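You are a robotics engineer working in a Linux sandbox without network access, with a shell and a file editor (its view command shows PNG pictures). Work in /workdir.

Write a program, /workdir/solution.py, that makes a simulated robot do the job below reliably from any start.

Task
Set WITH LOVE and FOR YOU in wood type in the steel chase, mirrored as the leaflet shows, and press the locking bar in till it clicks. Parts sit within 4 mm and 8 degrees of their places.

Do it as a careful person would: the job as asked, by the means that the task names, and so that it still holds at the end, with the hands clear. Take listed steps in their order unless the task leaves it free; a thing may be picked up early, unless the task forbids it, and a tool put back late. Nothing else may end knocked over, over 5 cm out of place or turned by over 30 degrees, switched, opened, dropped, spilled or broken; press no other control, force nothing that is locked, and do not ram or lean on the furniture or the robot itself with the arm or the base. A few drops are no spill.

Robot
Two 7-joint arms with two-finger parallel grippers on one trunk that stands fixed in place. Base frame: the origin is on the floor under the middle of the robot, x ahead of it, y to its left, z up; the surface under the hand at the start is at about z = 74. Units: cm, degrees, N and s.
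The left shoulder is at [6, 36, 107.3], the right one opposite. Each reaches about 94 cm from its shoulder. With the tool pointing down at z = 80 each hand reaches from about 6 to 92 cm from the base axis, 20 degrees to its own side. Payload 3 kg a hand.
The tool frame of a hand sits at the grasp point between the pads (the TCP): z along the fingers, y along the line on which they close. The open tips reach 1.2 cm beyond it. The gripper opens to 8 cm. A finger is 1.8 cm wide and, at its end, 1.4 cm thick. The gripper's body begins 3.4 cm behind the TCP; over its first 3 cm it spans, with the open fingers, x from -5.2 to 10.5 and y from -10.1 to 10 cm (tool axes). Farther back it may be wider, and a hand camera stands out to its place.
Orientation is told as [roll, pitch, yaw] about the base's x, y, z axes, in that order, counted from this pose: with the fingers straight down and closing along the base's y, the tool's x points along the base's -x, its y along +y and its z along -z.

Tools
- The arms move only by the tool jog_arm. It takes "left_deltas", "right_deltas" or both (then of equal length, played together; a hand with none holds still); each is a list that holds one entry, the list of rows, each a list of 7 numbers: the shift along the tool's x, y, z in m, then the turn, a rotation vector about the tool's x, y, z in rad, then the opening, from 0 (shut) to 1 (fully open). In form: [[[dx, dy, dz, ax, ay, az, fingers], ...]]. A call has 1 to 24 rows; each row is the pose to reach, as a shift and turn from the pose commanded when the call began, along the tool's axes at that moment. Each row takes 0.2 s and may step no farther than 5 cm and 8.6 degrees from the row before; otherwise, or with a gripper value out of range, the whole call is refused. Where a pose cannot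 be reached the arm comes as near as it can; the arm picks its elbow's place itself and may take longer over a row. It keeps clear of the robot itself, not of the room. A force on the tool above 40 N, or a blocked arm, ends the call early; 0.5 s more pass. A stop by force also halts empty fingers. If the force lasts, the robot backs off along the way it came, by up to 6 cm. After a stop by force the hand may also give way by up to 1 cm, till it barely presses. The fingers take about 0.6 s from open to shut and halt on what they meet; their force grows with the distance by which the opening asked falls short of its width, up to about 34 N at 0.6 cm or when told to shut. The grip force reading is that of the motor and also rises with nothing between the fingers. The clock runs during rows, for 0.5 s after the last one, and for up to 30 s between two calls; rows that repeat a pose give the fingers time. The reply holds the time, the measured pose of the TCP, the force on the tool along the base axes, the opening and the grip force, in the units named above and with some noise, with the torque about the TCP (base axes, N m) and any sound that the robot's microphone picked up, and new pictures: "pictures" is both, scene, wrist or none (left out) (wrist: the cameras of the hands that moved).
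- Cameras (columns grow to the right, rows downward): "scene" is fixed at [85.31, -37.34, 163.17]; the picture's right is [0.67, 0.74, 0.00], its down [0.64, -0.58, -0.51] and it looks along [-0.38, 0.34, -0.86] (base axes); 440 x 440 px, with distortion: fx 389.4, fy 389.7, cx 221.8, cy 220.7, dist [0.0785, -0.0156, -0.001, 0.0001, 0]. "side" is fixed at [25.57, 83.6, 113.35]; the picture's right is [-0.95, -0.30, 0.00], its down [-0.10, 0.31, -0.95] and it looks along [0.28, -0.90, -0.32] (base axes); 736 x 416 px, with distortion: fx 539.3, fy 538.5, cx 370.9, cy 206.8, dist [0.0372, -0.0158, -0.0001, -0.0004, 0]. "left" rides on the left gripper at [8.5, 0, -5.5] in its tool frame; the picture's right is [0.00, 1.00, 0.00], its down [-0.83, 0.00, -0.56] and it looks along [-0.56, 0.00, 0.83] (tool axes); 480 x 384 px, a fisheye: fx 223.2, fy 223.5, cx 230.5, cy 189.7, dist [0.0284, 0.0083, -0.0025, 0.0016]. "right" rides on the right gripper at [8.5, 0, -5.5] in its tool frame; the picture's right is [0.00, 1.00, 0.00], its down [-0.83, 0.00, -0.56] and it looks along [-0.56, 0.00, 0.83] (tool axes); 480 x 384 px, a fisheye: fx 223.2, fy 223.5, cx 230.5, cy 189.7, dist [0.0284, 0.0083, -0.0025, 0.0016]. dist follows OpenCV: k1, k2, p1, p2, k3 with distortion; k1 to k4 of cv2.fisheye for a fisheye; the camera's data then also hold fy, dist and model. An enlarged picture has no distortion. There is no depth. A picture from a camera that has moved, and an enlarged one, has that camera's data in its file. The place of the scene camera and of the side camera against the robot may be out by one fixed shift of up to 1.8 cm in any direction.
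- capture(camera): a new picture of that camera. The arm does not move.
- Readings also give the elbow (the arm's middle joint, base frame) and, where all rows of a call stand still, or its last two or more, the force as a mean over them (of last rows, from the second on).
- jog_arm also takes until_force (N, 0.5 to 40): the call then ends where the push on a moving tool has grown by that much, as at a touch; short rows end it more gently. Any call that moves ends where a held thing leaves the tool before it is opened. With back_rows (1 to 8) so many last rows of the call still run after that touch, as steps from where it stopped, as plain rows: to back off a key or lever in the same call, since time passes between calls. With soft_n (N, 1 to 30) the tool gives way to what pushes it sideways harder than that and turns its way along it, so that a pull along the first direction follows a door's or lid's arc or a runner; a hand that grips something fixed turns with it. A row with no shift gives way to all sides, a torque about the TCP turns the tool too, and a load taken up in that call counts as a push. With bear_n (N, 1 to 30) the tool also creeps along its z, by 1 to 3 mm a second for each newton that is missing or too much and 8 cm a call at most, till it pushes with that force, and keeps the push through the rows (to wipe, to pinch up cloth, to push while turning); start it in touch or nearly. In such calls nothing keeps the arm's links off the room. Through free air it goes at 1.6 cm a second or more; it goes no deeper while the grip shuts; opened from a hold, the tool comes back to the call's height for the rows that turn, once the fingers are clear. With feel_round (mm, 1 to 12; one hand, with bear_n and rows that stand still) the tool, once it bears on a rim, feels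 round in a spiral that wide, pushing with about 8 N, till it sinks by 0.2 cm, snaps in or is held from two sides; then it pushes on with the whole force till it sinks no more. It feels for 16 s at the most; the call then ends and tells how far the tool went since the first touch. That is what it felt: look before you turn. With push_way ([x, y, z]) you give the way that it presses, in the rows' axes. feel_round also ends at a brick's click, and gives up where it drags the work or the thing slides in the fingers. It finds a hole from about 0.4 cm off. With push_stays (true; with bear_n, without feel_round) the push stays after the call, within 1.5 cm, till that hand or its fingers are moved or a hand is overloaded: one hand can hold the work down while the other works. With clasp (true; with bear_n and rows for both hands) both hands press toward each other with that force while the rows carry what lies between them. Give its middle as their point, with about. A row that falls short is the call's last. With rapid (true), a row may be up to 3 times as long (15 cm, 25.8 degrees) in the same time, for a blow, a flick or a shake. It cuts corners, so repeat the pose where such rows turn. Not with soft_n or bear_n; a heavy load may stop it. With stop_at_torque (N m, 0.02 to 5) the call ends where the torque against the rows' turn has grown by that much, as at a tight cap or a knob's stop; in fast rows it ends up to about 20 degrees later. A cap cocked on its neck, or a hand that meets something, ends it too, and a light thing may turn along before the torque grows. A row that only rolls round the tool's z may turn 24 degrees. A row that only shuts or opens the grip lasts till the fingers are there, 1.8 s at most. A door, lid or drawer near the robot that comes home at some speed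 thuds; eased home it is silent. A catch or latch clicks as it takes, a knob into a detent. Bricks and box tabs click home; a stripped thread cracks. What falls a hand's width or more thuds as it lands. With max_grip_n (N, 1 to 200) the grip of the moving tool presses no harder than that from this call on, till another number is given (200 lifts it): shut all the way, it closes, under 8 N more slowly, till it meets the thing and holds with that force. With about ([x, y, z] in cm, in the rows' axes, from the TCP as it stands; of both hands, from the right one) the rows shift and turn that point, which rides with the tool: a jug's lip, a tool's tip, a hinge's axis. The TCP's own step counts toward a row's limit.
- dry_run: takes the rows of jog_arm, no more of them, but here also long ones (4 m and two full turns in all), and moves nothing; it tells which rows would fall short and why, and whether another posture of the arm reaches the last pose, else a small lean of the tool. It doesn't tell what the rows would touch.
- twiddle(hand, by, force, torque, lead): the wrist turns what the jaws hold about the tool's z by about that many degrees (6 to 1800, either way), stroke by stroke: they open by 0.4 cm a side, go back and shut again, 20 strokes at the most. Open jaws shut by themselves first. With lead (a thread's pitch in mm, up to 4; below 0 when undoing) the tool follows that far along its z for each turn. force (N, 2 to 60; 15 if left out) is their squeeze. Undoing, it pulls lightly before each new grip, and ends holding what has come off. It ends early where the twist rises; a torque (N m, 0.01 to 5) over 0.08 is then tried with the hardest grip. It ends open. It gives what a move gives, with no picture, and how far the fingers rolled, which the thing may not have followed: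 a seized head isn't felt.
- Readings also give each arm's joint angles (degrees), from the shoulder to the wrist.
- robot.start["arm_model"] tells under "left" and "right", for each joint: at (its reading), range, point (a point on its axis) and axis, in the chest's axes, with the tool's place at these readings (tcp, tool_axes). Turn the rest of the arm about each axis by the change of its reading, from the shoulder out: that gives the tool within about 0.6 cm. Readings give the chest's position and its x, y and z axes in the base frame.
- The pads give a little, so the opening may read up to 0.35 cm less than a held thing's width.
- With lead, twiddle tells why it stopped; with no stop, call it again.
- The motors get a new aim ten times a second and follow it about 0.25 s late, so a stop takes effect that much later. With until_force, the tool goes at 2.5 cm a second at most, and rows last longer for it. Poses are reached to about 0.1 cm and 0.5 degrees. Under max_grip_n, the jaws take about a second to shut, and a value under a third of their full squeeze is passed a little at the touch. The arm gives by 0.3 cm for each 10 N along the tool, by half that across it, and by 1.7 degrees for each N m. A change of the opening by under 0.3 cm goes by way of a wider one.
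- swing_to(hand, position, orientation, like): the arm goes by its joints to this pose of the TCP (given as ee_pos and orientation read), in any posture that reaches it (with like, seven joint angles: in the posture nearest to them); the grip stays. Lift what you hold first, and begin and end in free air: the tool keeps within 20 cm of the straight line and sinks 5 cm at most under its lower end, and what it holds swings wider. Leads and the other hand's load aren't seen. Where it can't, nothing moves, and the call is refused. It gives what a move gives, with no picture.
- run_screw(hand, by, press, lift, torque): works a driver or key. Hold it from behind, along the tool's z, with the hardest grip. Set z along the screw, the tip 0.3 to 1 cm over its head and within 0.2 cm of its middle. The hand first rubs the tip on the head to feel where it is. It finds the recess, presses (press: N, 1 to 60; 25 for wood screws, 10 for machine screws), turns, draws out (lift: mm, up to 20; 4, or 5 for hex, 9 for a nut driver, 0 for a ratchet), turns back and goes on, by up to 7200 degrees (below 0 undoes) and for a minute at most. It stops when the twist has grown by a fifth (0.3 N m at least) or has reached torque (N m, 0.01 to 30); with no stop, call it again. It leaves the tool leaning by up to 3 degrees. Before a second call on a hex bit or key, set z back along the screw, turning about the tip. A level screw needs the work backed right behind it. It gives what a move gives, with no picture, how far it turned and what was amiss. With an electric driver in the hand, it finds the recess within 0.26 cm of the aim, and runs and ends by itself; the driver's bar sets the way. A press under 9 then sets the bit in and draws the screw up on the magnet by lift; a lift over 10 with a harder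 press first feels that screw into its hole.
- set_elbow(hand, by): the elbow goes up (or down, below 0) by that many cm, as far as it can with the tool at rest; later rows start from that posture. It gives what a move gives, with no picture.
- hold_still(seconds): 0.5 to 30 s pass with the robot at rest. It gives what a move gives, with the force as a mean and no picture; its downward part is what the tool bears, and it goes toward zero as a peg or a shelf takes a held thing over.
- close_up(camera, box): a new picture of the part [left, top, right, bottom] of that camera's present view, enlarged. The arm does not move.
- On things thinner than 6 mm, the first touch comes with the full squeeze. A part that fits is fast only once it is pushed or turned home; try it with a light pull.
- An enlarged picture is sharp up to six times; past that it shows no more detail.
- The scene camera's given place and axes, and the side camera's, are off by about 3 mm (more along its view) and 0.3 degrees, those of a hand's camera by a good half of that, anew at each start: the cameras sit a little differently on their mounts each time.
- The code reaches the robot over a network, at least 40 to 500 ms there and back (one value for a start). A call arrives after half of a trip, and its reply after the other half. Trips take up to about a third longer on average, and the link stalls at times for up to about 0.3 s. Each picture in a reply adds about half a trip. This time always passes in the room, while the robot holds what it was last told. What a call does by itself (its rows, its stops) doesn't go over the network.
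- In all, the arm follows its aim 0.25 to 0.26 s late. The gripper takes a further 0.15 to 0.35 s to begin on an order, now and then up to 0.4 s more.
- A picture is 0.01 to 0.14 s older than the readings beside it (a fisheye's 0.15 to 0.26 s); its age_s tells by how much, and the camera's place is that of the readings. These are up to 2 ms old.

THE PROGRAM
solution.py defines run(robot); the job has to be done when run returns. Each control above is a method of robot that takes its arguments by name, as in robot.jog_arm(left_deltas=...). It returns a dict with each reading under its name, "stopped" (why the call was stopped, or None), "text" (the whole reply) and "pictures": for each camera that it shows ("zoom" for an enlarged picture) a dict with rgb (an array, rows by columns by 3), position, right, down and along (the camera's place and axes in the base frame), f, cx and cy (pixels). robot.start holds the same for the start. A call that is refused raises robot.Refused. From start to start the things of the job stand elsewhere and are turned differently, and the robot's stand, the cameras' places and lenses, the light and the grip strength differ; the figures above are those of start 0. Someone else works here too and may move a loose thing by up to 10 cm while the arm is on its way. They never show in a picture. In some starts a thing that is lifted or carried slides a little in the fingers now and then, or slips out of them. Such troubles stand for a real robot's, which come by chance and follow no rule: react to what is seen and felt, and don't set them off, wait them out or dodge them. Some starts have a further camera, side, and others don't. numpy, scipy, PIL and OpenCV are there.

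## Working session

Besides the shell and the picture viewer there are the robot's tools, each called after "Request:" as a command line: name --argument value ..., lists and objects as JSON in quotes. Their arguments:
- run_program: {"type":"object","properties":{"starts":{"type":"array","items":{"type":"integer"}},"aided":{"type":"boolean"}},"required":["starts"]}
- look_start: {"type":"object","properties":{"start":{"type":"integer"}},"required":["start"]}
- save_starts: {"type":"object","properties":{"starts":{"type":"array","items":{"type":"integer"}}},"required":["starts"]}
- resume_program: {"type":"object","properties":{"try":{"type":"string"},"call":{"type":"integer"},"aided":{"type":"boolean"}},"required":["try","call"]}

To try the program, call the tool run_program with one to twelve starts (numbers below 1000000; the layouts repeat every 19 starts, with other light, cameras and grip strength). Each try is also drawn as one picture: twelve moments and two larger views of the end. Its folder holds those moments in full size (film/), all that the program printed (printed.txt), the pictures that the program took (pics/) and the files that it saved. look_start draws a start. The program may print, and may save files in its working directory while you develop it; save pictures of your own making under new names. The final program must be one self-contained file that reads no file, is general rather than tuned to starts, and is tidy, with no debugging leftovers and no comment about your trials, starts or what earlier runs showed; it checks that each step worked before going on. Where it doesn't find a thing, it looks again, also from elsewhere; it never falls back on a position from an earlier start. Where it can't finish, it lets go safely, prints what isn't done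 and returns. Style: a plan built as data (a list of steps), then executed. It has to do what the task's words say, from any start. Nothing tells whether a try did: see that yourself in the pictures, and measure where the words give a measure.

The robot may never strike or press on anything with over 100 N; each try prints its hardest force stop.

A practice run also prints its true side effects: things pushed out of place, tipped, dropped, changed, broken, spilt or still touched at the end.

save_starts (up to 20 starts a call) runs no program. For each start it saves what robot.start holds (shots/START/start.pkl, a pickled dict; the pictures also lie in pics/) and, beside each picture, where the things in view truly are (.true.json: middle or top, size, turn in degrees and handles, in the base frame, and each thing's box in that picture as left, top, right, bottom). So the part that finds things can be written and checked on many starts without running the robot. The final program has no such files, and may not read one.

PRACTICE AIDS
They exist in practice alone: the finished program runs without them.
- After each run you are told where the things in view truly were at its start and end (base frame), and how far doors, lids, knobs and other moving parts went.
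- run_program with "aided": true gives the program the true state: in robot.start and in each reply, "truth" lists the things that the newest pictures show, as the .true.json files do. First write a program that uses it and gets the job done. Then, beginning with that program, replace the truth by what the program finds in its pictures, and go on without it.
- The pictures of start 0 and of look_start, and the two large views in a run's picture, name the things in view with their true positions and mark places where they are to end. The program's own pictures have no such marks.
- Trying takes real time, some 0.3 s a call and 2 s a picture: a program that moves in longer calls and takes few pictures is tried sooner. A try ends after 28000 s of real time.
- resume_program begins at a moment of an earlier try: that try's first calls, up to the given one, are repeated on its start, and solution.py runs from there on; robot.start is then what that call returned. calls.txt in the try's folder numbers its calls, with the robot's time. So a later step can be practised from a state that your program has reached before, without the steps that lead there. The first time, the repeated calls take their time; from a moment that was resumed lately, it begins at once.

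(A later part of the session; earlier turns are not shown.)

Request:
run_program --starts '[304,306,312,313,314,315,316,317,318]'

```text
start 304: the program ran to its end; ended at 1721 s after 1147 calls; force stops 0; side effects: none; picture: runs/027_start304/film.png
truly, at the start (base frame, cm): spacing bar middle [52.9, 0.5, 75.5], turned -89.0 degrees; letter w block middle [58.0, 15.4, 76.1], turned -18.0 degrees; letter i block middle [75.6, 1.1, 74.6], turned 73.0 degrees; letter t block middle [63.9, -36.3, 75.2], turned 170.0 degrees; letter h block middle [43.9, 12.5, 75.6], turned 82.0 degrees; space block middle [64.5, -32.9, 74.7], turned -151.0 degrees; letter l block middle [45.6, -15.3, 76.1], turned 113.0 degrees; letter o block middle [51.9, 36.2, 75.2], turned -180.0 degrees; letter v block middle [53.3, -32.3, 75.2], turned 10.0 degrees; letter e block middle [41.8, -2.9, 75.2], turned -118.0 degrees; heart block middle [69.9, -21.0, 76.1], turned -51.0 degrees; letter f block middle [41.5, -10.6, 75.2], turned 56.0 degrees; letter o block middle [61.5, 26.7, 76.1], turned 82.0 degrees; letter r block middle [43.2, 24.6, 75.2], turned -40.0 degrees; space block middle [75.7, -1.7, 75.0], turned 177.0 degrees; letter y block middle [41.7, 7.0, 75.2], turned -62.0 degrees
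truly, at the end (base frame, cm): spacing bar middle [62.3, 0.6, 75.8], turned -90.0 degrees; letter w block middle [64.5, -7.2, 76.4], turned -90.0 degrees; letter i block middle [64.6, -4.9, 76.4], turned -90.0 degrees; letter t block middle [64.7, -3.3, 76.4], turned -90.0 degrees; letter h block middle [64.6, -1.0, 76.4], turned -89.0 degrees; space block middle [64.5, -32.9, 74.7], turned -151.0 degrees; letter l block middle [45.6, -15.3, 76.1], turned 113.0 degrees; letter o block middle [51.9, 36.2, 75.2], turned -180.0 degrees; letter v block middle [53.3, -32.3, 75.2], turned 10.0 degrees; letter e block middle [41.8, -2.9, 75.2], turned -118.0 degrees; heart block middle [69.9, -21.0, 76.1], turned -51.0 degrees; letter f block middle [41.5, -10.6, 75.2], turned 56.0 degrees; letter o block middle [61.5, 26.7, 76.1], turned 82.0 degrees; letter r block middle [43.2, 24.6, 75.2], turned -40.0 degrees; space block middle [64.3, 8.0, 75.9], turned 168.0 degrees; letter y block middle [41.7, 7.0, 75.2], turned -62.0 degrees
Trouble: the I is not where it was.
Trouble: the H has slid in the fingers.
Trouble: the space slipped out of the fingers.
Trouble: there is no way to take hold of the space.
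Trouble: there is no way to take hold of the space.
Trouble: there is no way to take hold of the space.
Trouble: there is no way to take hold of the space.
Trouble: there is no way to take hold of the space.
Trouble: there is no way to take hold of the space.
Not in place: space, L, O, V, E, heart, F, O, R, space, Y, O, U, heart, locking bar.

start 306: the program ran to its end; ended at 1771 s after 1438 calls; force stops 0; side effects: none; picture: runs/027_start306/film.png
truly, at the start (base frame, cm): spacing bar middle [42.9, -4.5, 75.5], turned -89.0 degrees; letter w block middle [58.6, 23.7, 76.1], turned 118.0 degrees; letter i block middle [32.7, -3.0, 75.2], turned -9.0 degrees; letter t block middle [62.4, -32.8, 76.1], turned 137.0 degrees; letter h block middle [46.2, 27.6, 75.7], turned 43.0 degrees; space block middle [35.7, 10.2, 75.9], turned -6.0 degrees; letter l block middle [38.2, -3.8, 76.1], turned 135.0 degrees; letter o block middle [40.3, 28.9, 75.1], turned -22.0 degrees; letter v block middle [31.6, -23.6, 75.2], turned -22.0 degrees; letter e block middle [32.5, -10.4, 75.3], turned 101.0 degrees; heart block middle [36.6, -20.1, 76.1], turned -45.0 degrees; letter f block middle [33.8, -38.1, 75.2], turned 67.0 degrees; letter o block middle [43.1, -19.3, 76.1], turned -5.0 degrees; letter r block middle [56.5, 33.3, 75.2], turned 119.0 degrees; space block middle [56.0, -35.1, 75.9], turned -115.0 degrees; letter y block middle [49.0, 15.6, 76.1], turned 96.0 degrees
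truly, at the end (base frame, cm): spacing bar middle [52.3, -4.6, 75.8], turned -90.0 degrees; letter w block middle [54.3, -12.2, 76.4], turned -90.0 degrees; letter i block middle [54.3, -10.0, 76.4], turned 90.0 degrees; letter t block middle [54.3, -8.3, 76.4], turned -90.0 degrees; letter h block middle [54.3, -6.2, 76.4], turned -90.0 degrees; space block middle [54.3, -4.4, 76.2], turned 90.0 degrees; letter l block middle [54.3, -2.7, 76.4], turned -90.0 degrees; letter o block middle [50.2, -0.8, 76.4], turned -90.0 degrees; letter v block middle [54.3, 1.5, 76.4], turned -90.0 degrees; letter e block middle [54.3, 3.7, 76.4], turned -90.0 degrees; heart block middle [50.1, -12.7, 76.4], turned -90.0 degrees; letter f block middle [50.1, -10.7, 76.4], turned -90.0 degrees; letter o block middle [54.3, -0.7, 76.4], turned 90.0 degrees; letter r block middle [50.1, -6.5, 76.4], turned -90.0 degrees; space block middle [50.1, -4.7, 76.2], turned -90.0 degrees; letter y block middle [50.2, -3.0, 76.4], turned -90.0 degrees
Trouble: the V has slid in the fingers.
Trouble: the F has slid in the fingers.
Trouble: the heart slipped out of the fingers.
Both lines are set and locked.

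start 312: the program ran to its end; ended at 2350 s after 1762 calls; force stops 0; side effects: none; picture: runs/027_start312/film.png
truly, at the start (base frame, cm): spacing bar middle [31.4, 2.1, 74.6], turned -88.0 degrees; letter w block middle [60.1, 19.2, 76.1], turned 112.0 degrees; letter i block middle [32.6, -23.8, 75.2], turned -173.0 degrees; letter t block middle [58.5, -42.3, 75.0], turned -17.0 degrees; letter h block middle [65.4, 11.4, 75.1], turned -143.0 degrees; space block middle [65.8, -22.1, 75.0], turned 142.0 degrees; letter l block middle [43.4, -35.8, 76.1], turned -22.0 degrees; letter o block middle [43.4, 7.2, 76.1], turned -14.0 degrees; letter v block middle [45.7, -23.6, 76.1], turned 18.0 degrees; letter e block middle [65.3, -0.1, 75.2], turned -83.0 degrees; heart block middle [31.5, -15.6, 75.2], turned -35.0 degrees; letter f block middle [47.2, -36.5, 76.1], turned 173.0 degrees; letter o block middle [54.1, 24.4, 75.1], turned -66.0 degrees; letter r block middle [33.1, 20.1, 75.0], turned 92.0 degrees; space block middle [66.9, -34.5, 75.0], turned 129.0 degrees; letter y block middle [45.6, 14.4, 76.1], turned 90.0 degrees
truly, at the end (base frame, cm): spacing bar middle [52.2, -9.5, 75.8], turned -90.0 degrees; letter w block middle [54.3, -17.1, 76.4], turned -90.0 degrees; letter i block middle [54.3, -14.9, 76.4], turned -90.0 degrees; letter t block middle [54.3, -13.2, 76.4], turned -90.0 degrees; letter h block middle [54.3, -11.1, 76.4], turned -90.0 degrees; space block middle [50.1, -9.7, 76.2], turned -90.0 degrees; letter l block middle [54.3, -7.7, 76.4], turned -90.0 degrees; letter o block middle [54.3, -5.6, 76.4], turned -90.0 degrees; letter v block middle [54.3, -3.4, 76.4], turned -90.0 degrees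; letter e block middle [54.3, -1.2, 76.4], turned -90.0 degrees; heart block middle [50.1, -17.7, 76.4], turned -91.0 degrees; letter f block middle [50.1, -15.6, 76.4], turned -90.0 degrees; letter o block middle [50.1, -5.7, 76.4], turned -90.0 degrees; letter r block middle [50.0, -11.4, 76.4], turned -90.0 degrees; space block middle [54.3, -9.3, 76.2], turned 90.0 degrees; letter y block middle [50.1, -7.9, 76.4], turned -90.0 degrees
Trouble: the H slipped out of the fingers.
Trouble: the left hand met something on its way.
Trouble: the H slipped out of the fingers.
Both lines are set and locked.

start 313: the program ran to its end; ended at 1893 s after 1262 calls; force stops 0; side effects: none; picture: runs/027_start313/film.png
truly, at the start (base frame, cm): spacing bar middle [42.9, 0.5, 75.5], turned -89.0 degrees; letter w block middle [64.9, -15.0, 75.6], turned 18.0 degrees; letter i block middle [31.7, 11.9, 75.2], turned 79.0 degrees; letter t block middle [32.2, -21.9, 75.3], turned 93.0 degrees; letter h block middle [43.2, 26.1, 76.1], turned -137.0 degrees; space block middle [53.7, -26.5, 75.9], turned 121.0 degrees; letter l block middle [33.1, -27.4, 74.9], turned -110.0 degrees; letter o block middle [49.4, 33.7, 75.1], turned -122.0 degrees; letter v block middle [59.6, -36.1, 75.2], turned 17.0 degrees; letter e block middle [62.3, -3.7, 76.1], turned 174.0 degrees; heart block middle [66.6, -28.6, 75.2], turned 26.0 degrees; letter f block middle [44.5, -16.5, 76.1], turned 167.0 degrees; letter o block middle [65.4, 24.1, 75.2], turned -23.0 degrees; letter r block middle [36.4, 20.2, 76.1], turned -170.0 degrees; space block middle [45.4, -21.1, 75.9], turned -81.0 degrees; letter y block middle [55.0, 16.0, 76.1], turned 118.0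 degrees
truly, at the end (base frame, cm): spacing bar middle [52.2, 0.6, 75.8], turned -90.0 degrees; letter w block middle [54.3, -7.2, 76.4], turned -90.0 degrees; letter i block middle [54.3, -4.9, 76.4], turned 90.0 degrees; letter t block middle [54.3, -3.2, 76.4], turned -90.0 degrees; letter h block middle [54.3, -1.1, 76.4], turned -90.0 degrees; space block middle [54.3, 0.8, 76.2], turned 90.0 degrees; letter l block middle [54.3, 2.5, 76.4], turned -90.0 degrees; letter o block middle [50.1, 4.3, 76.4], turned -90.0 degrees; letter v block middle [54.3, 6.8, 76.4], turned -90.0 degrees; letter e block middle [54.3, 8.9, 76.4], turned -90.0 degrees; heart block middle [50.1, 8.8, 76.4], turned -90.0 degrees; letter f block middle [50.2, -5.7, 76.4], turned -90.0 degrees; letter o block middle [50.1, -3.6, 76.4], turned -90.0 degrees; letter r block middle [50.1, -1.5, 76.4], turned -90.0 degrees; space block middle [50.2, 0.3, 76.2], turned 90.0 degrees; letter y block middle [50.1, 2.1, 76.4], turned -90.0 degrees
Trouble: the U has slid in the fingers.
Both lines are set and locked.

start 314: the program ran to its end; ended at 1700 s after 1233 calls; force stops 0; side effects: none; picture: runs/027_start314/film.png
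truly, at the start (base frame, cm): spacing bar middle [44.5, -2.2, 75.5], turned 93.0 degrees; letter w block middle [33.3, 15.6, 75.2], turned -57.0 degrees; letter i block middle [59.2, -33.6, 75.2], turned -99.0 degrees; letter t block middle [67.3, -26.8, 75.2], turned 7.0 degrees; letter h block middle [57.2, 35.8, 75.2], turned 2.0 degrees; space block middle [32.5, 8.7, 75.0], turned 172.0 degrees; letter l block middle [47.8, -23.5, 76.1], turned 160.0 degrees; letter o block middle [55.3, 13.8, 76.1], turned -18.0 degrees; letter v block middle [36.5, -34.7, 75.2], turned -5.0 degrees; letter e block middle [40.0, 26.1, 76.1], turned -24.0 degrees; heart block middle [33.4, -22.3, 75.2], turned 149.0 degrees; letter f block middle [66.7, -4.6, 75.3], turned 89.0 degrees; letter o block middle [32.6, 28.3, 75.1], turned -165.0 degrees; letter r block middle [65.1, 30.0, 75.0], turned -175.0 degrees; space block middle [61.6, 2.0, 75.9], turned 157.0 degrees; letter y block middle [35.6, 36.4, 75.2], turned 14.0 degrees
truly, at the end (base frame, cm): spacing bar middle [52.3, 0.4, 75.8], turned 90.0 degrees; letter w block middle [54.3, -7.2, 76.4], turned -90.0 degrees; letter i block middle [54.3, -4.9, 76.4], turned -90.0 degrees; letter t block middle [54.3, -3.3, 76.4], turned -90.0 degrees; letter h block middle [54.3, -1.2, 76.4], turned -90.0 degrees; space block middle [50.1, 0.2, 76.2], turned -90.0 degrees; letter l block middle [54.3, 2.3, 76.4], turned -90.0 degrees; letter o block middle [54.3, 4.3, 76.4], turned -90.0 degrees; letter v block middle [54.3, 6.6, 76.4], turned -90.0 degrees; letter e block middle [54.3, 8.8, 76.4], turned -90.0 degrees; heart block middle [50.2, -7.8, 76.4], turned -90.0 degrees; letter f block middle [50.2, -5.8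, 76.4], turned -90.0 degrees; letter o block middle [50.1, 4.2, 76.4], turned -90.0 degrees; letter r block middle [50.2, -1.6, 76.4], turned -90.0 degrees; space block middle [54.3, 0.6, 76.2], turned -90.0 degrees; letter y block middle [50.2, 2.0, 76.4], turned -90.0 degrees
Trouble: the fingers did not get hold of the I.
Both lines are set and locked.

start 315: the program ran to its end; ended at 1380 s after 1001 calls; force stops 0; side effects: none; picture: runs/027_start315/film.png
truly, at the start (base frame, cm): spacing bar middle [47.9, -4.5, 75.5], turned -89.0 degrees; letter w block middle [37.4, 7.1, 75.2], turned -31.0 degrees; letter i block middle [48.5, -34.0, 76.1], turned 83.0 degrees; letter t block middle [60.3, -38.8, 75.3], turned -176.0 degrees; letter h block middle [49.5, 22.5, 76.1], turned -126.0 degrees; space block middle [40.7, -21.7, 75.9], turned -74.0 degrees; letter l block middle [53.8, -31.4, 76.1], turned -22.0 degrees; letter o block middle [66.1, 20.7, 76.1], turned -127.0 degrees; letter v block middle [70.0, -20.1, 75.2], turned 15.0 degrees; letter e block middle [37.9, -1.7, 75.2], turned 22.0 degrees; heart block middle [67.1, 6.8, 76.1], turned -162.0 degrees; letter f block middle [67.7, -29.0, 76.1], turned 147.0 degrees; letter o block middle [41.3, 30.6, 75.2], turned -105.0 degrees; letter r block middle [51.8, 31.1, 75.2], turned -159.0 degrees; space block middle [37.8, -26.6, 75.0], turned -143.0 degrees; letter y block middle [72.3, 23.8, 75.2], turned -121.0 degrees
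truly, at the end (base frame, cm): spacing bar middle [57.3, -4.4, 75.8], turned -90.0 degrees; letter w block middle [59.3, -12.2, 76.4], turned -91.0 degrees; letter i block middle [59.3, -9.9, 76.4], turned 89.0 degrees; letter t block middle [59.3, -8.3, 76.4], turned -90.0 degrees; letter h block middle [59.3, -6.2, 76.4], turned -90.0 degrees; space block middle [59.3, -4.4, 76.2], turned 90.0 degrees; letter l block middle [59.4, -2.7, 76.4], turned -90.0 degrees; letter o block middle [55.1, -8.6, 76.4], turned -90.0 degrees; letter v block middle [59.4, 1.6, 76.4], turned -90.0 degrees; letter e block middle [59.4, 3.8, 76.4], turned -90.0 degrees; heart block middle [55.1, -12.7, 76.4], turned -91.0 degrees; letter f block middle [55.1, -10.7, 76.4], turned -90.0 degrees; letter o block middle [55.2, -0.7, 76.4], turned -90.0 degrees; letter r block middle [55.1, -6.4, 76.4], turned -90.0 degrees; space block middle [55.1, -4.6, 76.2], turned -90.0 degrees; letter y block middle [55.1, -2.9, 76.4], turned -90.0 degrees
Trouble: the fingers did not get hold of the L.
Both lines are set and locked.

start 316: the program ran to its end; ended at 3055 s after 2257 calls; force stops 0; side effects: none; picture: runs/027_start316/film.png
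truly, at the start (base frame, cm): spacing bar middle [47.7, 7.5, 75.5], turned 101.0 degrees; letter w block middle [58.7, 37.2, 75.2], turned -151.0 degrees; letter i block middle [37.3, 2.3, 75.2], turned -56.0 degrees; letter t block middle [50.3, -15.6, 76.1], turned 133.0 degrees; letter h block middle [71.4, 26.2, 75.1], turned 6.0 degrees; space block middle [35.9, -2.0, 75.0], turned 0.0 degrees; letter l block middle [67.6, -17.4, 76.1], turned 135.0 degrees; letter o block middle [70.4, 8.3, 75.2], turned 179.0 degrees; letter v block middle [64.1, -24.4, 76.1], turned 50.0 degrees; letter e block middle [70.7, 4.4, 75.2], turned 80.0 degrees; heart block middle [62.8, -36.8, 75.2], turned 31.0 degrees; letter f block middle [70.6, -5.5, 74.9], turned 46.0 degrees; letter o block middle [37.8, 13.8, 75.2], turned -179.0 degrees; letter r block middle [36.9, 21.7, 75.2], turned 162.0 degrees; space block middle [70.4, -11.7, 75.0], turned 51.0 degrees; letter y block middle [40.9, 26.4, 76.1], turned 35.0 degrees
truly, at the end (base frame, cm): spacing bar middle [57.2, 0.6, 75.8], turned 90.0 degrees; letter w block middle [59.3, -7.2, 76.4], turned -90.0 degrees; letter i block middle [59.3, -4.9, 76.4], turned -90.0 degrees; letter t block middle [59.3, -3.2, 76.4], turned -90.0 degrees; letter h block middle [59.3, -1.1, 76.4], turned -90.0 degrees; space block middle [59.3, 0.7, 76.2], turned 90.0 degrees; letter l block middle [59.3, 2.4, 76.4], turned -90.0 degrees; letter o block middle [55.1, 4.3, 76.4], turned -90.0 degrees; letter v block middle [59.3, 6.7, 76.4], turned -90.0 degrees; letter e block middle [59.3, 8.8, 76.4], turned -90.0 degrees; heart block middle [55.1, 8.7, 76.4], turned -90.0 degrees; letter f block middle [55.2, -5.6, 76.4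], turned -90.0 degrees; letter o block middle [55.2, -3.5, 76.4], turned -90.0 degrees; letter r block middle [55.2, -1.4, 76.4], turned -90.0 degrees; space block middle [55.1, 0.4, 76.2], turned 90.0 degrees; letter y block middle [55.1, 2.1, 76.4], turned -90.0 degrees
Trouble: the W has slid in the fingers.
Trouble: the H slipped out of the fingers.
Trouble: the fingers did not get hold of the E.
Trouble: the E is not where it was.
Trouble: the E slipped out of the fingers.
Trouble: the U slipped out of the fingers.
Trouble: the heart slipped out of the fingers.
Both lines are set and locked.

start 317: the program ran to its end; ended at 1218 s after 883 calls; force stops 0; side effects: none; picture: runs/027_start317/film.png
truly, at the start (base frame, cm): spacing bar middle [47.9, -4.5, 75.5], turned -89.0 degrees; letter w block middle [45.4, 21.7, 76.1], turned -136.0 degrees; letter i block middle [61.8, -28.5, 76.1], turned 14.0 degrees; letter t block middle [58.3, -33.2, 76.1], turned 106.0 degrees; letter h block middle [38.0, 27.5, 75.2], turned -147.0 degrees; space block middle [41.6, -40.0, 75.0], turned -36.0 degrees; letter l block middle [70.0, -34.0, 75.2], turned 14.0 degrees; letter o block middle [70.5, 0.5, 75.2], turned 41.0 degrees; letter v block middle [53.3, -21.0, 76.1], turned -24.0 degrees; letter e block middle [50.1, 30.1, 75.2], turned 55.0 degrees; heart block middle [48.6, -17.5, 76.1], turned 77.0 degrees; letter f block middle [45.3, -22.3, 76.1], turned -123.0 degrees; letter o block middle [61.4, 12.3, 76.1], turned -84.0 degrees; letter r block middle [70.9, 22.5, 75.2], turned 122.0 degrees; space block middle [36.1, -33.6, 75.0], turned -76.0 degrees; letter y block middle [37.8, 14.3, 75.2], turned -172.0 degrees
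truly, at the end (base frame, cm): spacing bar middle [57.1, -4.5, 75.8], turned -90.0 degrees; letter w block middle [59.2, -12.1, 76.4], turned -90.0 degrees; letter i block middle [59.2, -9.8, 76.4], turned 90.0 degrees; letter t block middle [59.2, -8.1, 76.4], turned -90.0 degrees; letter h block middle [59.2, -6.0, 76.4], turned -90.0 degrees; space block middle [55.1, -4.7, 76.2], turned -90.0 degrees; letter l block middle [59.2, -2.5, 76.4], turned -90.0 degrees; letter o block middle [55.1, -0.8, 76.4], turned 90.0 degrees; letter v block middle [59.2, 1.8, 76.4], turned -90.0 degrees; letter e block middle [59.2, 3.9, 76.4], turned -90.0 degrees; heart block middle [55.1, 3.7, 76.4], turned -90.0 degrees; letter f block middle [55.0, -10.6, 76.4], turned -90.0 degrees; letter o block middle [55.0, -8.6, 76.4], turned -90.0 degrees; letter r block middle [55.0, -6.4, 76.4], turned -90.0 degrees; space block middle [59.2, -4.2, 76.2], turned -90.0 degrees; letter y block middle [55.0, -2.9, 76.4], turned -90.0 degrees
Both lines are set and locked.

start 318: the program ran to its end; ended at 1326 s after 1068 calls; force stops 0; side effects: none; picture: runs/027_start318/film.png
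truly, at the start (base frame, cm): spacing bar middle [42.9, 0.5, 75.5], turned -89.0 degrees; letter w block middle [33.2, 19.4, 75.2], turned -5.0 degrees; letter i block middle [61.9, 5.7, 76.1], turned 109.0 degrees; letter t block middle [56.4, -37.1, 75.2], turned 158.0 degrees; letter h block middle [47.4, 34.3, 75.1], turned -119.0 degrees; space block middle [38.4, -34.0, 75.0], turned -25.0 degrees; letter l block middle [44.0, -28.7, 76.1], turned 39.0 degrees; letter o block middle [66.3, 26.7, 75.2], turned 153.0 degrees; letter v block middle [69.3, -25.4, 75.2], turned 175.0 degrees; letter e block middle [66.4, -9.4, 75.3], turned -106.0 degrees; heart block middle [32.8, -9.1, 75.2], turned 20.0 degrees; letter f block middle [31.6, 7.7, 75.2], turned 12.0 degrees; letter o block middle [31.5, 0.5, 75.2], turned 108.0 degrees; letter r block middle [36.1, 27.4, 76.1], turned -120.0 degrees; space block middle [39.3, -12.8, 75.9], turned -96.0 degrees; letter y block middle [55.3, 15.2, 76.1], turned -2.0 degrees
truly, at the end (base frame, cm): spacing bar middle [52.3, 0.6, 75.8], turned -90.0 degrees; letter w block middle [54.3, -7.1, 76.4], turned -90.0 degrees; letter i block middle [54.3, -4.9, 76.4], turned -90.0 degrees; letter t block middle [54.3, -3.2, 76.4], turned -90.0 degrees; letter h block middle [54.3, -1.1, 76.4], turned -90.0 degrees; space block middle [50.2, 0.4, 76.2], turned 90.0 degrees; letter l block middle [54.3, 2.4, 76.4], turned -90.0 degrees; letter o block middle [50.2, -3.6, 76.4], turned 90.0 degrees; letter v block middle [54.3, 6.7, 76.4], turned -90.0 degrees; letter e block middle [54.3, 8.9, 76.4], turned -90.0 degrees; heart block middle [50.0, 8.8, 76.4], turned -90.0 degrees; letter f block middle [50.2, -5.6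, 76.4], turned -89.0 degrees; letter o block middle [54.3, 4.5, 76.4], turned 90.0 degrees; letter r block middle [50.2, -1.4, 76.4], turned -90.0 degrees; space block middle [54.3, 0.7, 76.2], turned -90.0 degrees; letter y block middle [50.1, 2.1, 76.4], turned -90.0 degrees
Trouble: the fingers did not get hold of the L.
Both lines are set and locked.
```

```bash
cd /workdir; grep -n '!!' runs/027_start304/log.txt | cut -c1-120; n=$(grep 'space slipped' runs/027_start304/log.txt | grep '!!' | sed 's/^\[ *\([0-9]*\).*/\1/'); ./lq 027_start304 $((n-30)) $((n+130)) 200 | cut -c1-200 | head -40
```

```text
72:[ 225  303.0] !! the I is not where it was
170:[ 564  799.0] !! the H has slid in the fingers
209:[ 702  987.6] !! the space slipped out of the fingers
227:[ 789 1105.7] !! there is no way to take hold of the space
241:[ 861 1225.8] !! there is no way to take hold of the space
255:[ 932 1339.1] !! there is no way to take hold of the space
269:[1002 1444.5] !! there is no way to take hold of the space
283:[1074 1564.2] !! there is no way to take hold of the space
297:[1145 1685.1] !! there is no way to take hold of the space
672 in hand: moved [-0.0 0.0 0.0] [ 0. -0.2 0. ] w 2.4 mf 0.0 0.074365821094793
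678 jog 3.0} [64.6 -0.5 77.8 ] [-0.4 0.1 89.8] F [ 1.1 0. -0.3] w 2.4 STOP10
679 wiggle from -0.0 at [ 0.0 0.5 -0.0]
685 left H H@[64.5 -1. 76.2] yaw-89 [ 1.2 -1.5 0.1] mf 0.0
685 ==== STEP 5 space [1.3 0.2]
687 > pick left space@[63.4 17.6 75.9] yaw83 take [63.3 17.1 77.5 ] yaw83 open4.1 leave [64.6 1.2 77.8 ] yaw-90
689 = True space@[63.4 17.5 75.9 ] yaw80 mf 0.0
701 jog {} [66.3 5.0 82.5] [ 0. 0.1 -48.4] F [ 0.4 -0.7 -0.7] w 0.0 STOP18
702 !! the space slipped out of the fingers
702 > check_chase
739 chase [63.2 0.5 76.1 ] 0.070175569096989935
748 inspect sp 0.0,0.0 0; W 0.0,0.0 -0; I 0.0,0.0 0; T 0.0,0.0 -0; H 0.0,-0.1 -0 mf [0.0, 0.0, 0.0, 0.1, 0.5, 0.4, 0.0, 0.0, 0.0, 0.0, 0.3, 0.4, 0.3, 0.0, 0.0, 0.0, 0.0, 0.3, 0.4, 0.4, 0.0, 0.0, 0.0, 
748 > look_into_place space
751 = False [1.0, 1.0, 1.0, 1.0, 1.0, 1.0]
751 > survey
774 > study I@[64.2 7.9 75.8] tilt90 yaw67 rivspace(-1),space(1),space(-1),space(1)
789 = [space@[64.2 7.9 75.8] tilt90 yaw-61 rivI(-1),I(-1)] mf 0.1
789 H@[64.5 -1.1 76.2] yaw-89
789 space@[64.2 7.9 75.8] tilt90 yaw-61 rivI(-1),I(-1)
789 ==== STEP 5 space [1.3 0.2]
789 !! there is no way to take hold of the space
789 > check_chase
826 chase [63.2 0.5 76.1 ] 0.070175569096989935
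```

```bash
cd /workdir; grep -n -B7 -A4 'met something' runs/027_start312/log.txt | cut -c1-260 | head -40
```

```text
201-[ 679  917.8]     jog {'until_force': 3.0} [53.45 11.23 76.86] [  0.  -30.1 -89.6] F [-0.4  0.7  1.1] w 4.09 
202-[ 684  924.1]  ! pick the H slipped out of the fingers
203-[ 684  924.1] ! stage the H slipped out of the fingers
204-[ 684  924.1] !! the H slipped out of the fingers
205-[ 684  924.1] > clear_hands
206-[ 684  924.1] > check_chase
207-[ 685  924.9]    jog {} [53.33 11.23 83.  ] [  0.1 -30.1 -89.7] F [-0.3 -0.7  0.5] w 0.0 stopped in row 1 (left hand): the held thing left the tool; the commanded pose is now the 
208:[ 686  925.7] ! check_chase the left hand met something on its way
209-[ 686  925.7] > clear_hands
210-[ 686  925.7] > check_chase
211-[ 723  971.2]  chase fit 10 [53.32 -9.42 76.09] 0.1 0.02
212-[ 723  971.2] chase [53.31 -9.42 76.09] 0.1657658221520813
```

```bash
cd /workdir && wc -l src/*.py && cat src/h_hand.py
```

```text
   101 src/a_base.py
    40 src/b_const.py
   195 src/c_view.py
   117 src/cc_fit.py
   100 src/d_chase.py
    27 src/e1.py
    17 src/e2.py
    26 src/e3.py
    16 src/e4.py
    47 src/e5.py
    55 src/explib.py
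   165 src/f_bench.py
   232 src/g_type.py
   191 src/h_hand.py
   210 src/i_bench.py
   167 src/j_ways.py
   284 src/k_work.py
   422 src/l_set.py
  2412 total


# ---------------------------------------------------------------- a hand

class OutOfReach(Trouble):
    """An arm fell short of a pose."""


@functools.cache
def hand_points(opening):
    """Points on the outside of the fingers and, with some margin, of the rest of the hand."""
    points = []
    for side, up in itertools.product((1, -1), (0, 0.5, 1.0, 1.6, 2.4, 3.4, 4.6)):
        half, thickness = FINGER_WIDTH / 2 + 0.04 * up, FINGER_THICKNESS + 0.1 + 0.25 * up
        points += [(half * a, side * (opening / 2 + thickness * b), TIP - up)
                   for a, b in itertools.product(np.linspace(-1, 1, 5), np.linspace(0, 1, 4))
                   if up == 0 or abs(a) == 1 or b in (0, 1)]
    palm = [(3.6, -9.5), (3.6, -7.5), (3.6, -5.5), (3.2, -4.3), (2.5, -3.1), (0.8, -3.1),
            (-0.8, -3.1), (-2.5, -3.1), (-3.5, -4.3), (-4.5, -5.3), (-5.4, -6.3), (-5.7, -7.8),
            (-5.8, -9.5)]
    points += [(x, y, z) for x, z in palm for y in np.linspace(-10.6, 10.6, 15)]
    points += itertools.product((5.5, 7.2, 8.9, 10.3), (-2.6, -0.9, 0.9, 2.6), (-4.4, -7.5))
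    points += [(6 * np.cos(a), 6 * np.sin(a), z) for z in (-11.5, -13.5, -16, -20, -25, -30)
               for a in np.linspace(0, 2 * np.pi, 20, endpoint=False)]
    return np.array(points, float)


class Hand:
    def __init__(self, robot, name):
        self.robot, self.name = robot, name
        self.side = 1 if name == 'left' else -1
        self.shoulder = np.add(robot.start['chest position'],
                               robot.start['arm_model'][name]['point'][0])
        self.park = Pose(self.shoulder + (31, 16 * self.side, -4), tool_axes(0))
        self.heard = None                              # the last sound of a catch
        self.read(robot.start)
        self.usual_joints = self.joints
        self.aim = self.pose                           # the pose last commanded
        self.opening = min(self.width, FULL_OPENING)   # the opening last commanded
        self.load = None                               # what it holds, posed in the tool's frame
        self.origin = None                             # where the load lay
        self.awkward = []                              # poses that it has lately fallen short of
        self.is_fresh = False                          # parked, with the arm in its usual posture
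        self.lens = robot.start['pictures'][name]
        self.eye = Eye(self.pose.inverse() @ camera_pose(self.lens))

    def read(self, reply):
        axes = Rotation.from_euler('xyz', reply[f'{self.name}_orientation'], degrees=True)
        self.pose = Pose(np.array(reply[f'{self.name}_ee_pos'], float), axes.as_matrix() @ DOWNWARD)
        self.width = reply[f'{self.name}_gripper_width']
        self.force = np.array(reply[f'{self.name}_wrist_force'])
        self.joints = reply[f'{self.name}_joint angles']
        self.heard = (re.findall('click|snap|pop', reply.get('heard', '')) or [self.heard])[-1]

    def held(self):
        """The load, posed in the room."""
        return replace(self.load, pose=self.pose @ self.load.pose)

    def easy_yaw(self, point):
        """The yaw at which the wrist's last joint is in the middle of its range."""
        return heading(point - self.shoulder) - 45 * self.side

    def twist(self, pose):
        return wrap(heading(pose.R[:, 1]) - 90 - self.easy_yaw(pose.p))

    def may_reach(self, pose):
        """Whether a pose is roughly within the range of the arm and of the wrist's last joint."""
        stretch = np.linalg.norm(pose.backed(WRIST).p - self.shoulder)
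        known_bad = any(np.linalg.norm(pose.p - bad.p) < HOVER + 1
                        and angle_between(pose.R, bad.R) < 20 for bad in self.awkward)
        return abs(self.twist(pose)) < 155 and REACH[0] < stretch < REACH[1] and not known_bad

    def path(self, start, goals, step=4.5, turn_step=8.2):
        """Poses from a start through goals: round the shoulder, turning as the wrist allows."""
        poses = []
        for ends in itertools.pairwise([start, *goals]):
            yaws = [self.easy_yaw(end.p) + self.twist(end) for end in ends]
            way = np.linspace(*(np.r_[end.p, yaw, np.degrees(to_rotvec(tool_axes(yaw).T @ end.R))]
                                for end, yaw in zip(ends, yaws)))
            outward = way[:, :2] - self.shoulder[:2]
            radii = np.linalg.norm(outward, axis=1, keepdims=True)
            way[:, :2] += outward * np.maximum(min(36, *radii[[0, -1], 0]) / radii - 1, 0)
            steps = np.diff(way, axis=0).reshape(-1, 7) / np.repeat([step, turn_step], [3, 4])
            rows = np.r_[0, np.maximum(*(np.linalg.norm(part, axis=1)
                                         for part in (steps[:, :3], steps[:, 3:]))).cumsum()]
            marks = np.linspace(0, rows[-1], int(rows[-1]) + 2)[1:]
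            poses += [Pose(at[:3], tool_axes(at[3]) @ from_rotvec(np.radians(at[4:])))
                      for at in np.transpose([np.interp(marks, rows, part) for part in way.T])]
        return poses

    def deltas(self, poses):
        steps = (self.aim.inverse() @ pose for pose in poses)
        return {f'{self.name}_deltas': [[
            [*(step.p / 100).tolist(), *to_rotvec(step.R).tolist(), self.opening / FULL_OPENING]
            for step in steps]]}

    def try_out(self, goals):
        """What the robot says to going from where the hand is through these poses."""
        poses = self.path(self.aim, goals, step=15, turn_step=45)
        return self.robot.dry_run(**self.deltas(poses[:24]))['text']

    def can_follow(self, goals):
        return 'fall short' not in self.try_out(goals)

    def jog(self, poses, **options):
        """Runs rows through these poses. Tells whether they were stopped."""
        for first in range(0, len(poses), 20):
            reply = self.robot.jog_arm(**self.deltas(poses[first:first + 20]), **options)
            self.read(reply)
            self.is_fresh = False
            self.aim = poses[first:first + 20][-1]
            short = 'out of reach' in reply['text']
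            if reply['stopped'] or short or 'bear_n' in options:
                self.aim = self.pose.shifted(-self.pose.R @ (GIVE * (self.force @ self.pose.R)))
            if reply['stopped'] and self.load:
                self.jog_still(1)
            if self.load and self.width < 0.6:
                lost, self.load = self.load, None
                raise Trouble(f'the {lost.sort} slipped out of the fingers')
            if short:
                self.awkward.append(poses[-1])
                raise OutOfReach(f'the {self.name} arm does not reach where it was sent')
            if reply['stopped']:
                return True
        return False

    def jog_still(self, rows):
        self.read(self.robot.jog_arm(**self.deltas([self.aim] * rows)))

    def move(self, *goals, step=4.5):
        """Goes through free air, with a short halt at each goal."""
        poses = []
        for start, goal in itertools.pairwise([self.aim, *goals]):
            poses += self.path(start, [goal], step) + [goal]
        began = self.aim
        if self.jog(poses) or np.linalg.norm(self.force) > 15:
            back = began.p - self.pose.p
            back /= max(1, np.linalg.norm(back) / 2)
            self.jog(self.path(self.aim, [self.pose.shifted(back)]))
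            raise Trouble(f'the {self.name} hand met something on its way')
        off = np.linalg.norm(self.pose.p - self.aim.p)
        if np.linalg.norm(self.force) < 3:  # the readings tell where the commands really point
            error, share = self.aim.inverse() @ self.pose, 0.4 if off < 0.2 else 0.9
            self.aim = self.aim @ Pose(error.p * share, from_rotvec(to_rotvec(error.R) * share))
        return off

    def settle(self, goal, tolerance=0.07):
        for _ in range(3):
            if self.move(goal, step=2.0) < tolerance and angle_between(self.pose.R, goal.R) < 0.3:
                break

    def feel(self, *goals, force=3.0, step=0.25):
        """Goes slowly and stops at a touch. Tells whether it touched."""
        return self.jog(self.path(self.aim, goals, step, 2.0), until_force=force)

    def is_contorted(self, degrees=75):
        """Whether the elbow or the wrist has rolled so far from its usual posture."""
        return not self.is_fresh and max(abs(self.joints[2]), abs(self.joints[4])) > degrees

    def swing_to_park(self):
        """Asks up to three times, since the robot does not always find the way at once."""
        for _ in range(3):
            with contextlib.suppress(self.robot.Refused):
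                self.read(self.robot.swing_to(hand=self.name, position=self.park.p.tolist(),
                                              orientation=[0, 0, 0], like=self.usual_joints))
                self.aim, self.is_fresh = self.pose, True
                return

    def set_opening(self, opening):
        self.opening = float(np.clip(opening, 0, FULL_OPENING))
        self.jog_still(1)

    def expected_view(self, pose):
        """The geometry of the picture that the camera would take with the tool at a pose."""
        return View(self.lens, self.eye, self.width, pose @ self.eye.mount)

    def capture(self):
        reply = self.robot.capture(camera=self.name)
        return View(reply['pictures'][self.name], self.eye, self.width)

    def zoom_box(self, points):
        """The square of the picture that holds these points, as far as it shows them."""
        view = self.expected_view(self.pose)
        pixels = view.project(points).clip(0, view.size)
        side = np.clip(np.ptp(pixels, axis=0).max(), 80, view.size)
        low = np.clip((pixels.min(0) + pixels.max(0) - side) / 2, 0, view.size - side)
        return np.r_[low, low + side].astype(int)

    def zoom(self, points):
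        reply = self.robot.close_up(camera=self.name, box=self.zoom_box(points).tolist())
        return View(reply['pictures']['zoom'], self.eye, self.width)
```

```bash
cd /workdir && cat src/j_ways.py
```

```text
# ---------------------------------------------------------------- ways to take hold and put down

@dataclass
class Carry:
    hand: Hand
    thing: object
    hold: Pose       # the tool in the thing's frame, as it lies
    load: Pose       # the thing in the tool's frame, once the fingers have shut
    target: Pose     # where the thing goes
    opening: float = FULL_OPENING
    aside: object = 0.0  # how far beside the target it is first brought

    @property
    def take(self):
        return self.thing.pose @ self.hold

    @property
    def leave(self):
        return self.target @ self.load.inverse()

    def stops(self):
        """The poses that the hand has to reach, in their order."""
        hover, over = away(self.take, HOVER), self.leave.raised(HOVER - 1.5)
        return [hover, self.take, hover, over.shifted(self.aside), over, self.leave]


def look_alikes(thing):
    """The turns of a thing's own frame after which it looks the same."""
    flips = [np.eye(3), turn('z', 180), turn('x', 180), turn('y', 180)]
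    return flips[:4 if thing.sort == SPACE else 2 if thing.sort in (*BARS, 'I', 'O') else 1]


def axes_closing_along(direction, lean=0.0):
    """The tool as upright as this closing direction allows, then leaned."""
    down = unit(direction * direction[2] - UP)
    return np.stack([np.cross(direction, down), direction, down], axis=1) @ turn('y', lean)


def away(tool, by):
    """A tool pose lifted in the plane of its pads."""
    return tool.shifted(-axes_closing_along(tool.R[:, 1])[:, 2] * by)


def width_along(thing, closing):
    """How wide a thing is for fingers that close along a direction of its own frame."""
    return KNOB_WIDTH if thing.sort == LOCKING_BAR else 2 * np.abs(closing) @ thing.half


def fit_fingers(bench, carry, slack=0.0):
    """Finds an opening with which the hand gets to its hold. Tells whether there is one."""
    take, thing = carry.take, carry.thing
    width = width_along(thing, carry.hold.R[:, 1])
    if abs(take.R[2, 1]) > 0.55 or width > FULL_OPENING - 2 or not carry.hand.may_reach(take):
        return False
    if box_distance(take.out(hand_points(round(width + 0.4, 1))), thing.pose, thing.half).min() < 0:
        return False
    for margin, wanted in ((1.6, 0.15), (1.0, 0.15), (0.6, 0.1), (0.45, 0.05)):
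        points = hand_points(round(width + margin, 1))
        if all(bench.room(away(take, by).out(points), thing) > wanted - slack + 0.05 * by
               for by in (0, 1, 2.5, HOVER)):
            carry.opening = width + margin
            return True
    return False


def setting_carries(bench, hands, thing, step):
    """The carries that take a thing straight to its place in the chase, the best first."""
    targets = step.places(bench.chase, thing)
    for hand, (along, high, yaw), target in itertools.product(hands, step.holds(), targets):
        leave = bench.chase @ Pose(np.array([step.x, step.y, high - CHASE_DEPTH]) + along,
                                   tool_axes(yaw))
        carry = Carry(hand, thing, target.inverse() @ leave, leave.inverse() @ target, target,
                      aside=bench.chase.R[:, 0] * step.aside)
        if carry.take.R[2, 2] < -0.8 and hand.may_reach(leave) and fit_fingers(bench, carry):
            yield carry


def ways_to_draw(bench, hands, bar, step):
    """Sideways shifts of a bar, over a free and level floor, after which it can be taken."""
    rest = replace(bench, things=bench.others(bar))
    for far, side in itertools.product((2, 3.5), (1, -1)):
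        strip = level_grid((0, side * (bar.half[1] + far / 2)), (bar.half[0], far / 2), 0, 0.5)
        swept, way = bar.pose.out(strip.reshape(-1, 3)), bar.pose.R[:, 1] * side * far
        on_table = box_distance(swept, bench.table.pose, bench.table.half).max() < -1
        drawn = replace(bar, pose=bar.pose.shifted(way))
        if on_table and np.ptp(bench.floor(swept)) == 0 and rest.room(swept) > 0.3:
            if any(setting_carries(rest, hands, drawn, step)):
                yield way


def free_spots(bench, thing):
    """Points of the mat with room round them, the best first."""
    spots = bench.mat.pose.out(level_grid((0, 0), bench.mat.half[:2] - 3, bench.mat.half[2], 1.5))
    spots = spots.reshape(-1, 3)
    room = np.min([box_distance(spots + UP * 0.5, *box)
                   for other in chase_walls(bench.chase) + bench.others(thing) + bench.lumps
                   for box in other.boxes()], axis=0)
    room = np.minimum(room, box_distance(spots, bench.leaflet.pose, bench.leaflet.half) - 9)
    score = np.minimum(room, 5.5) - 0.05 * np.linalg.norm(spots - thing.pose.p, axis=1)
    return spots[[k for k in np.argsort(-score)[:60:4] if room[k] > 2.5]]


def free_holds(thing, flip):
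    """Holds on a thing as cost, closing direction, and the leans to take it and to leave it."""
    axes = thing.pose.R
    directions = [(0.0, axes[:, k] * sign) for k in range(3) for sign in (1, -1)]
    if flip:
        leans = [(-35, 50), (-30, 50), (-25, 50), (-20, 50), (-35, 40), (-15, 55)]
        options = [(abs(abs(a - b) - 82) / 10, a, b)
                   for pair in leans for a, b in (pair, pair[::-1])]
    else:
        options = [(abs(lean) / 15, lean, lean) for lean in (0, -15, 15, -30, 30, 45)]
        for yaw in range(0, 360, 10):
            direction = turn('z', yaw)[:, 0]
            askew = np.degrees(np.arccos(min(1, direction @ nearest_axis(axes, direction))))
            directions.append((1 + askew / 6, direction))
    if thing.sort == LOCKING_BAR:
        directions = directions[:2]
    holds = [(cost + more, direction, *leans) for cost, direction in directions
             for more, *leans in options if abs(direction[2]) < 0.55]
    return sorted(holds, key=lambda hold: hold[0])


def staging_carries(bench, hands, thing, flip):
    """The carries that take a thing to a free spot; with flip they turn its face upward."""
    grip = UP * KNOB_MIDDLE * (thing.sort == LOCKING_BAR)
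    repeats = 0 if flip else thing.stagings  # each of them tries another spot and heading
    spots = np.roll(free_spots(bench, thing), -repeats, axis=0)
    for (_, closing, first, last), hand in itertools.product(free_holds(thing, flip), hands):
        squared = least_turn(nearest_axis(thing.pose.R, closing), closing) @ thing.pose.R
        take_axes = axes_closing_along(closing, first)
        in_hand = take_axes.T @ squared
        tipped = tool_axes(0, last) @ in_hand
        righting = least_turn(nearest_axis(tipped, UP), UP)
        rise = (righting @ tipped)[2, 2]
        if flip and (abs(rise) if thing.sort == SPACE else rise) < squared[2, 2] + 0.5:
            continue
        if not flip:
            tipped = righting @ tipped
        for back in (0.5, 0.8, 1.1, 1.35, np.abs(in_hand[2]) @ thing.half + TIP - 0.55)[:5 - flip]:
            take = Pose(thing.pose.out(grip), take_axes).backed(back)
            load = Pose(UP * back - in_hand @ grip, in_hand)
            carry = Carry(hand, thing, thing.pose.inverse() @ take, load, None)
            if fit_fingers(bench, carry) and fit_landing(bench, carry, tipped, spots, 70 * repeats):
                yield carry
                break


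def fit_landing(bench, carry, axes, spots, ahead=0):
    """Finds a spot and a yaw at which to put a thing down. Tells whether there are any."""
    hand, height = carry.hand, np.abs(axes[2]) @ carry.thing.half
    points = hand_points(round(carry.opening + 0.6, 1))
    spine = np.linspace(-1, 1, 15)[:, None] * (carry.thing.half[0], 0, 0)
    yaws = sorted(range(0, 360, 20), key=lambda yaw: abs(wrap(heading(axes[:, 1]) + yaw - ahead)))
    for spot, yaw in itertools.product(spots, yaws):
        carry.target = Pose(spot + UP * height, turn('z', yaw) @ axes)
        leave = carry.leave
        if leave.out(points)[:, 2].min() < spot[2] + 0.2:
            return False
        easy = abs(hand.twist(leave)) < 120 and hand.may_reach(leave.shifted((-4, 0, 4)))
        if easy and all(bench.room(part, carry.thing) > wanted for part, wanted in (
                (leave.out(points), 0.19), (leave.out(points[points[:, 2] < -1]), 0.5),
                (carry.target.out(spine) * (1, 1, 0) + UP * (spot[2] + 2), 1.95))):
            return True
    return False
```

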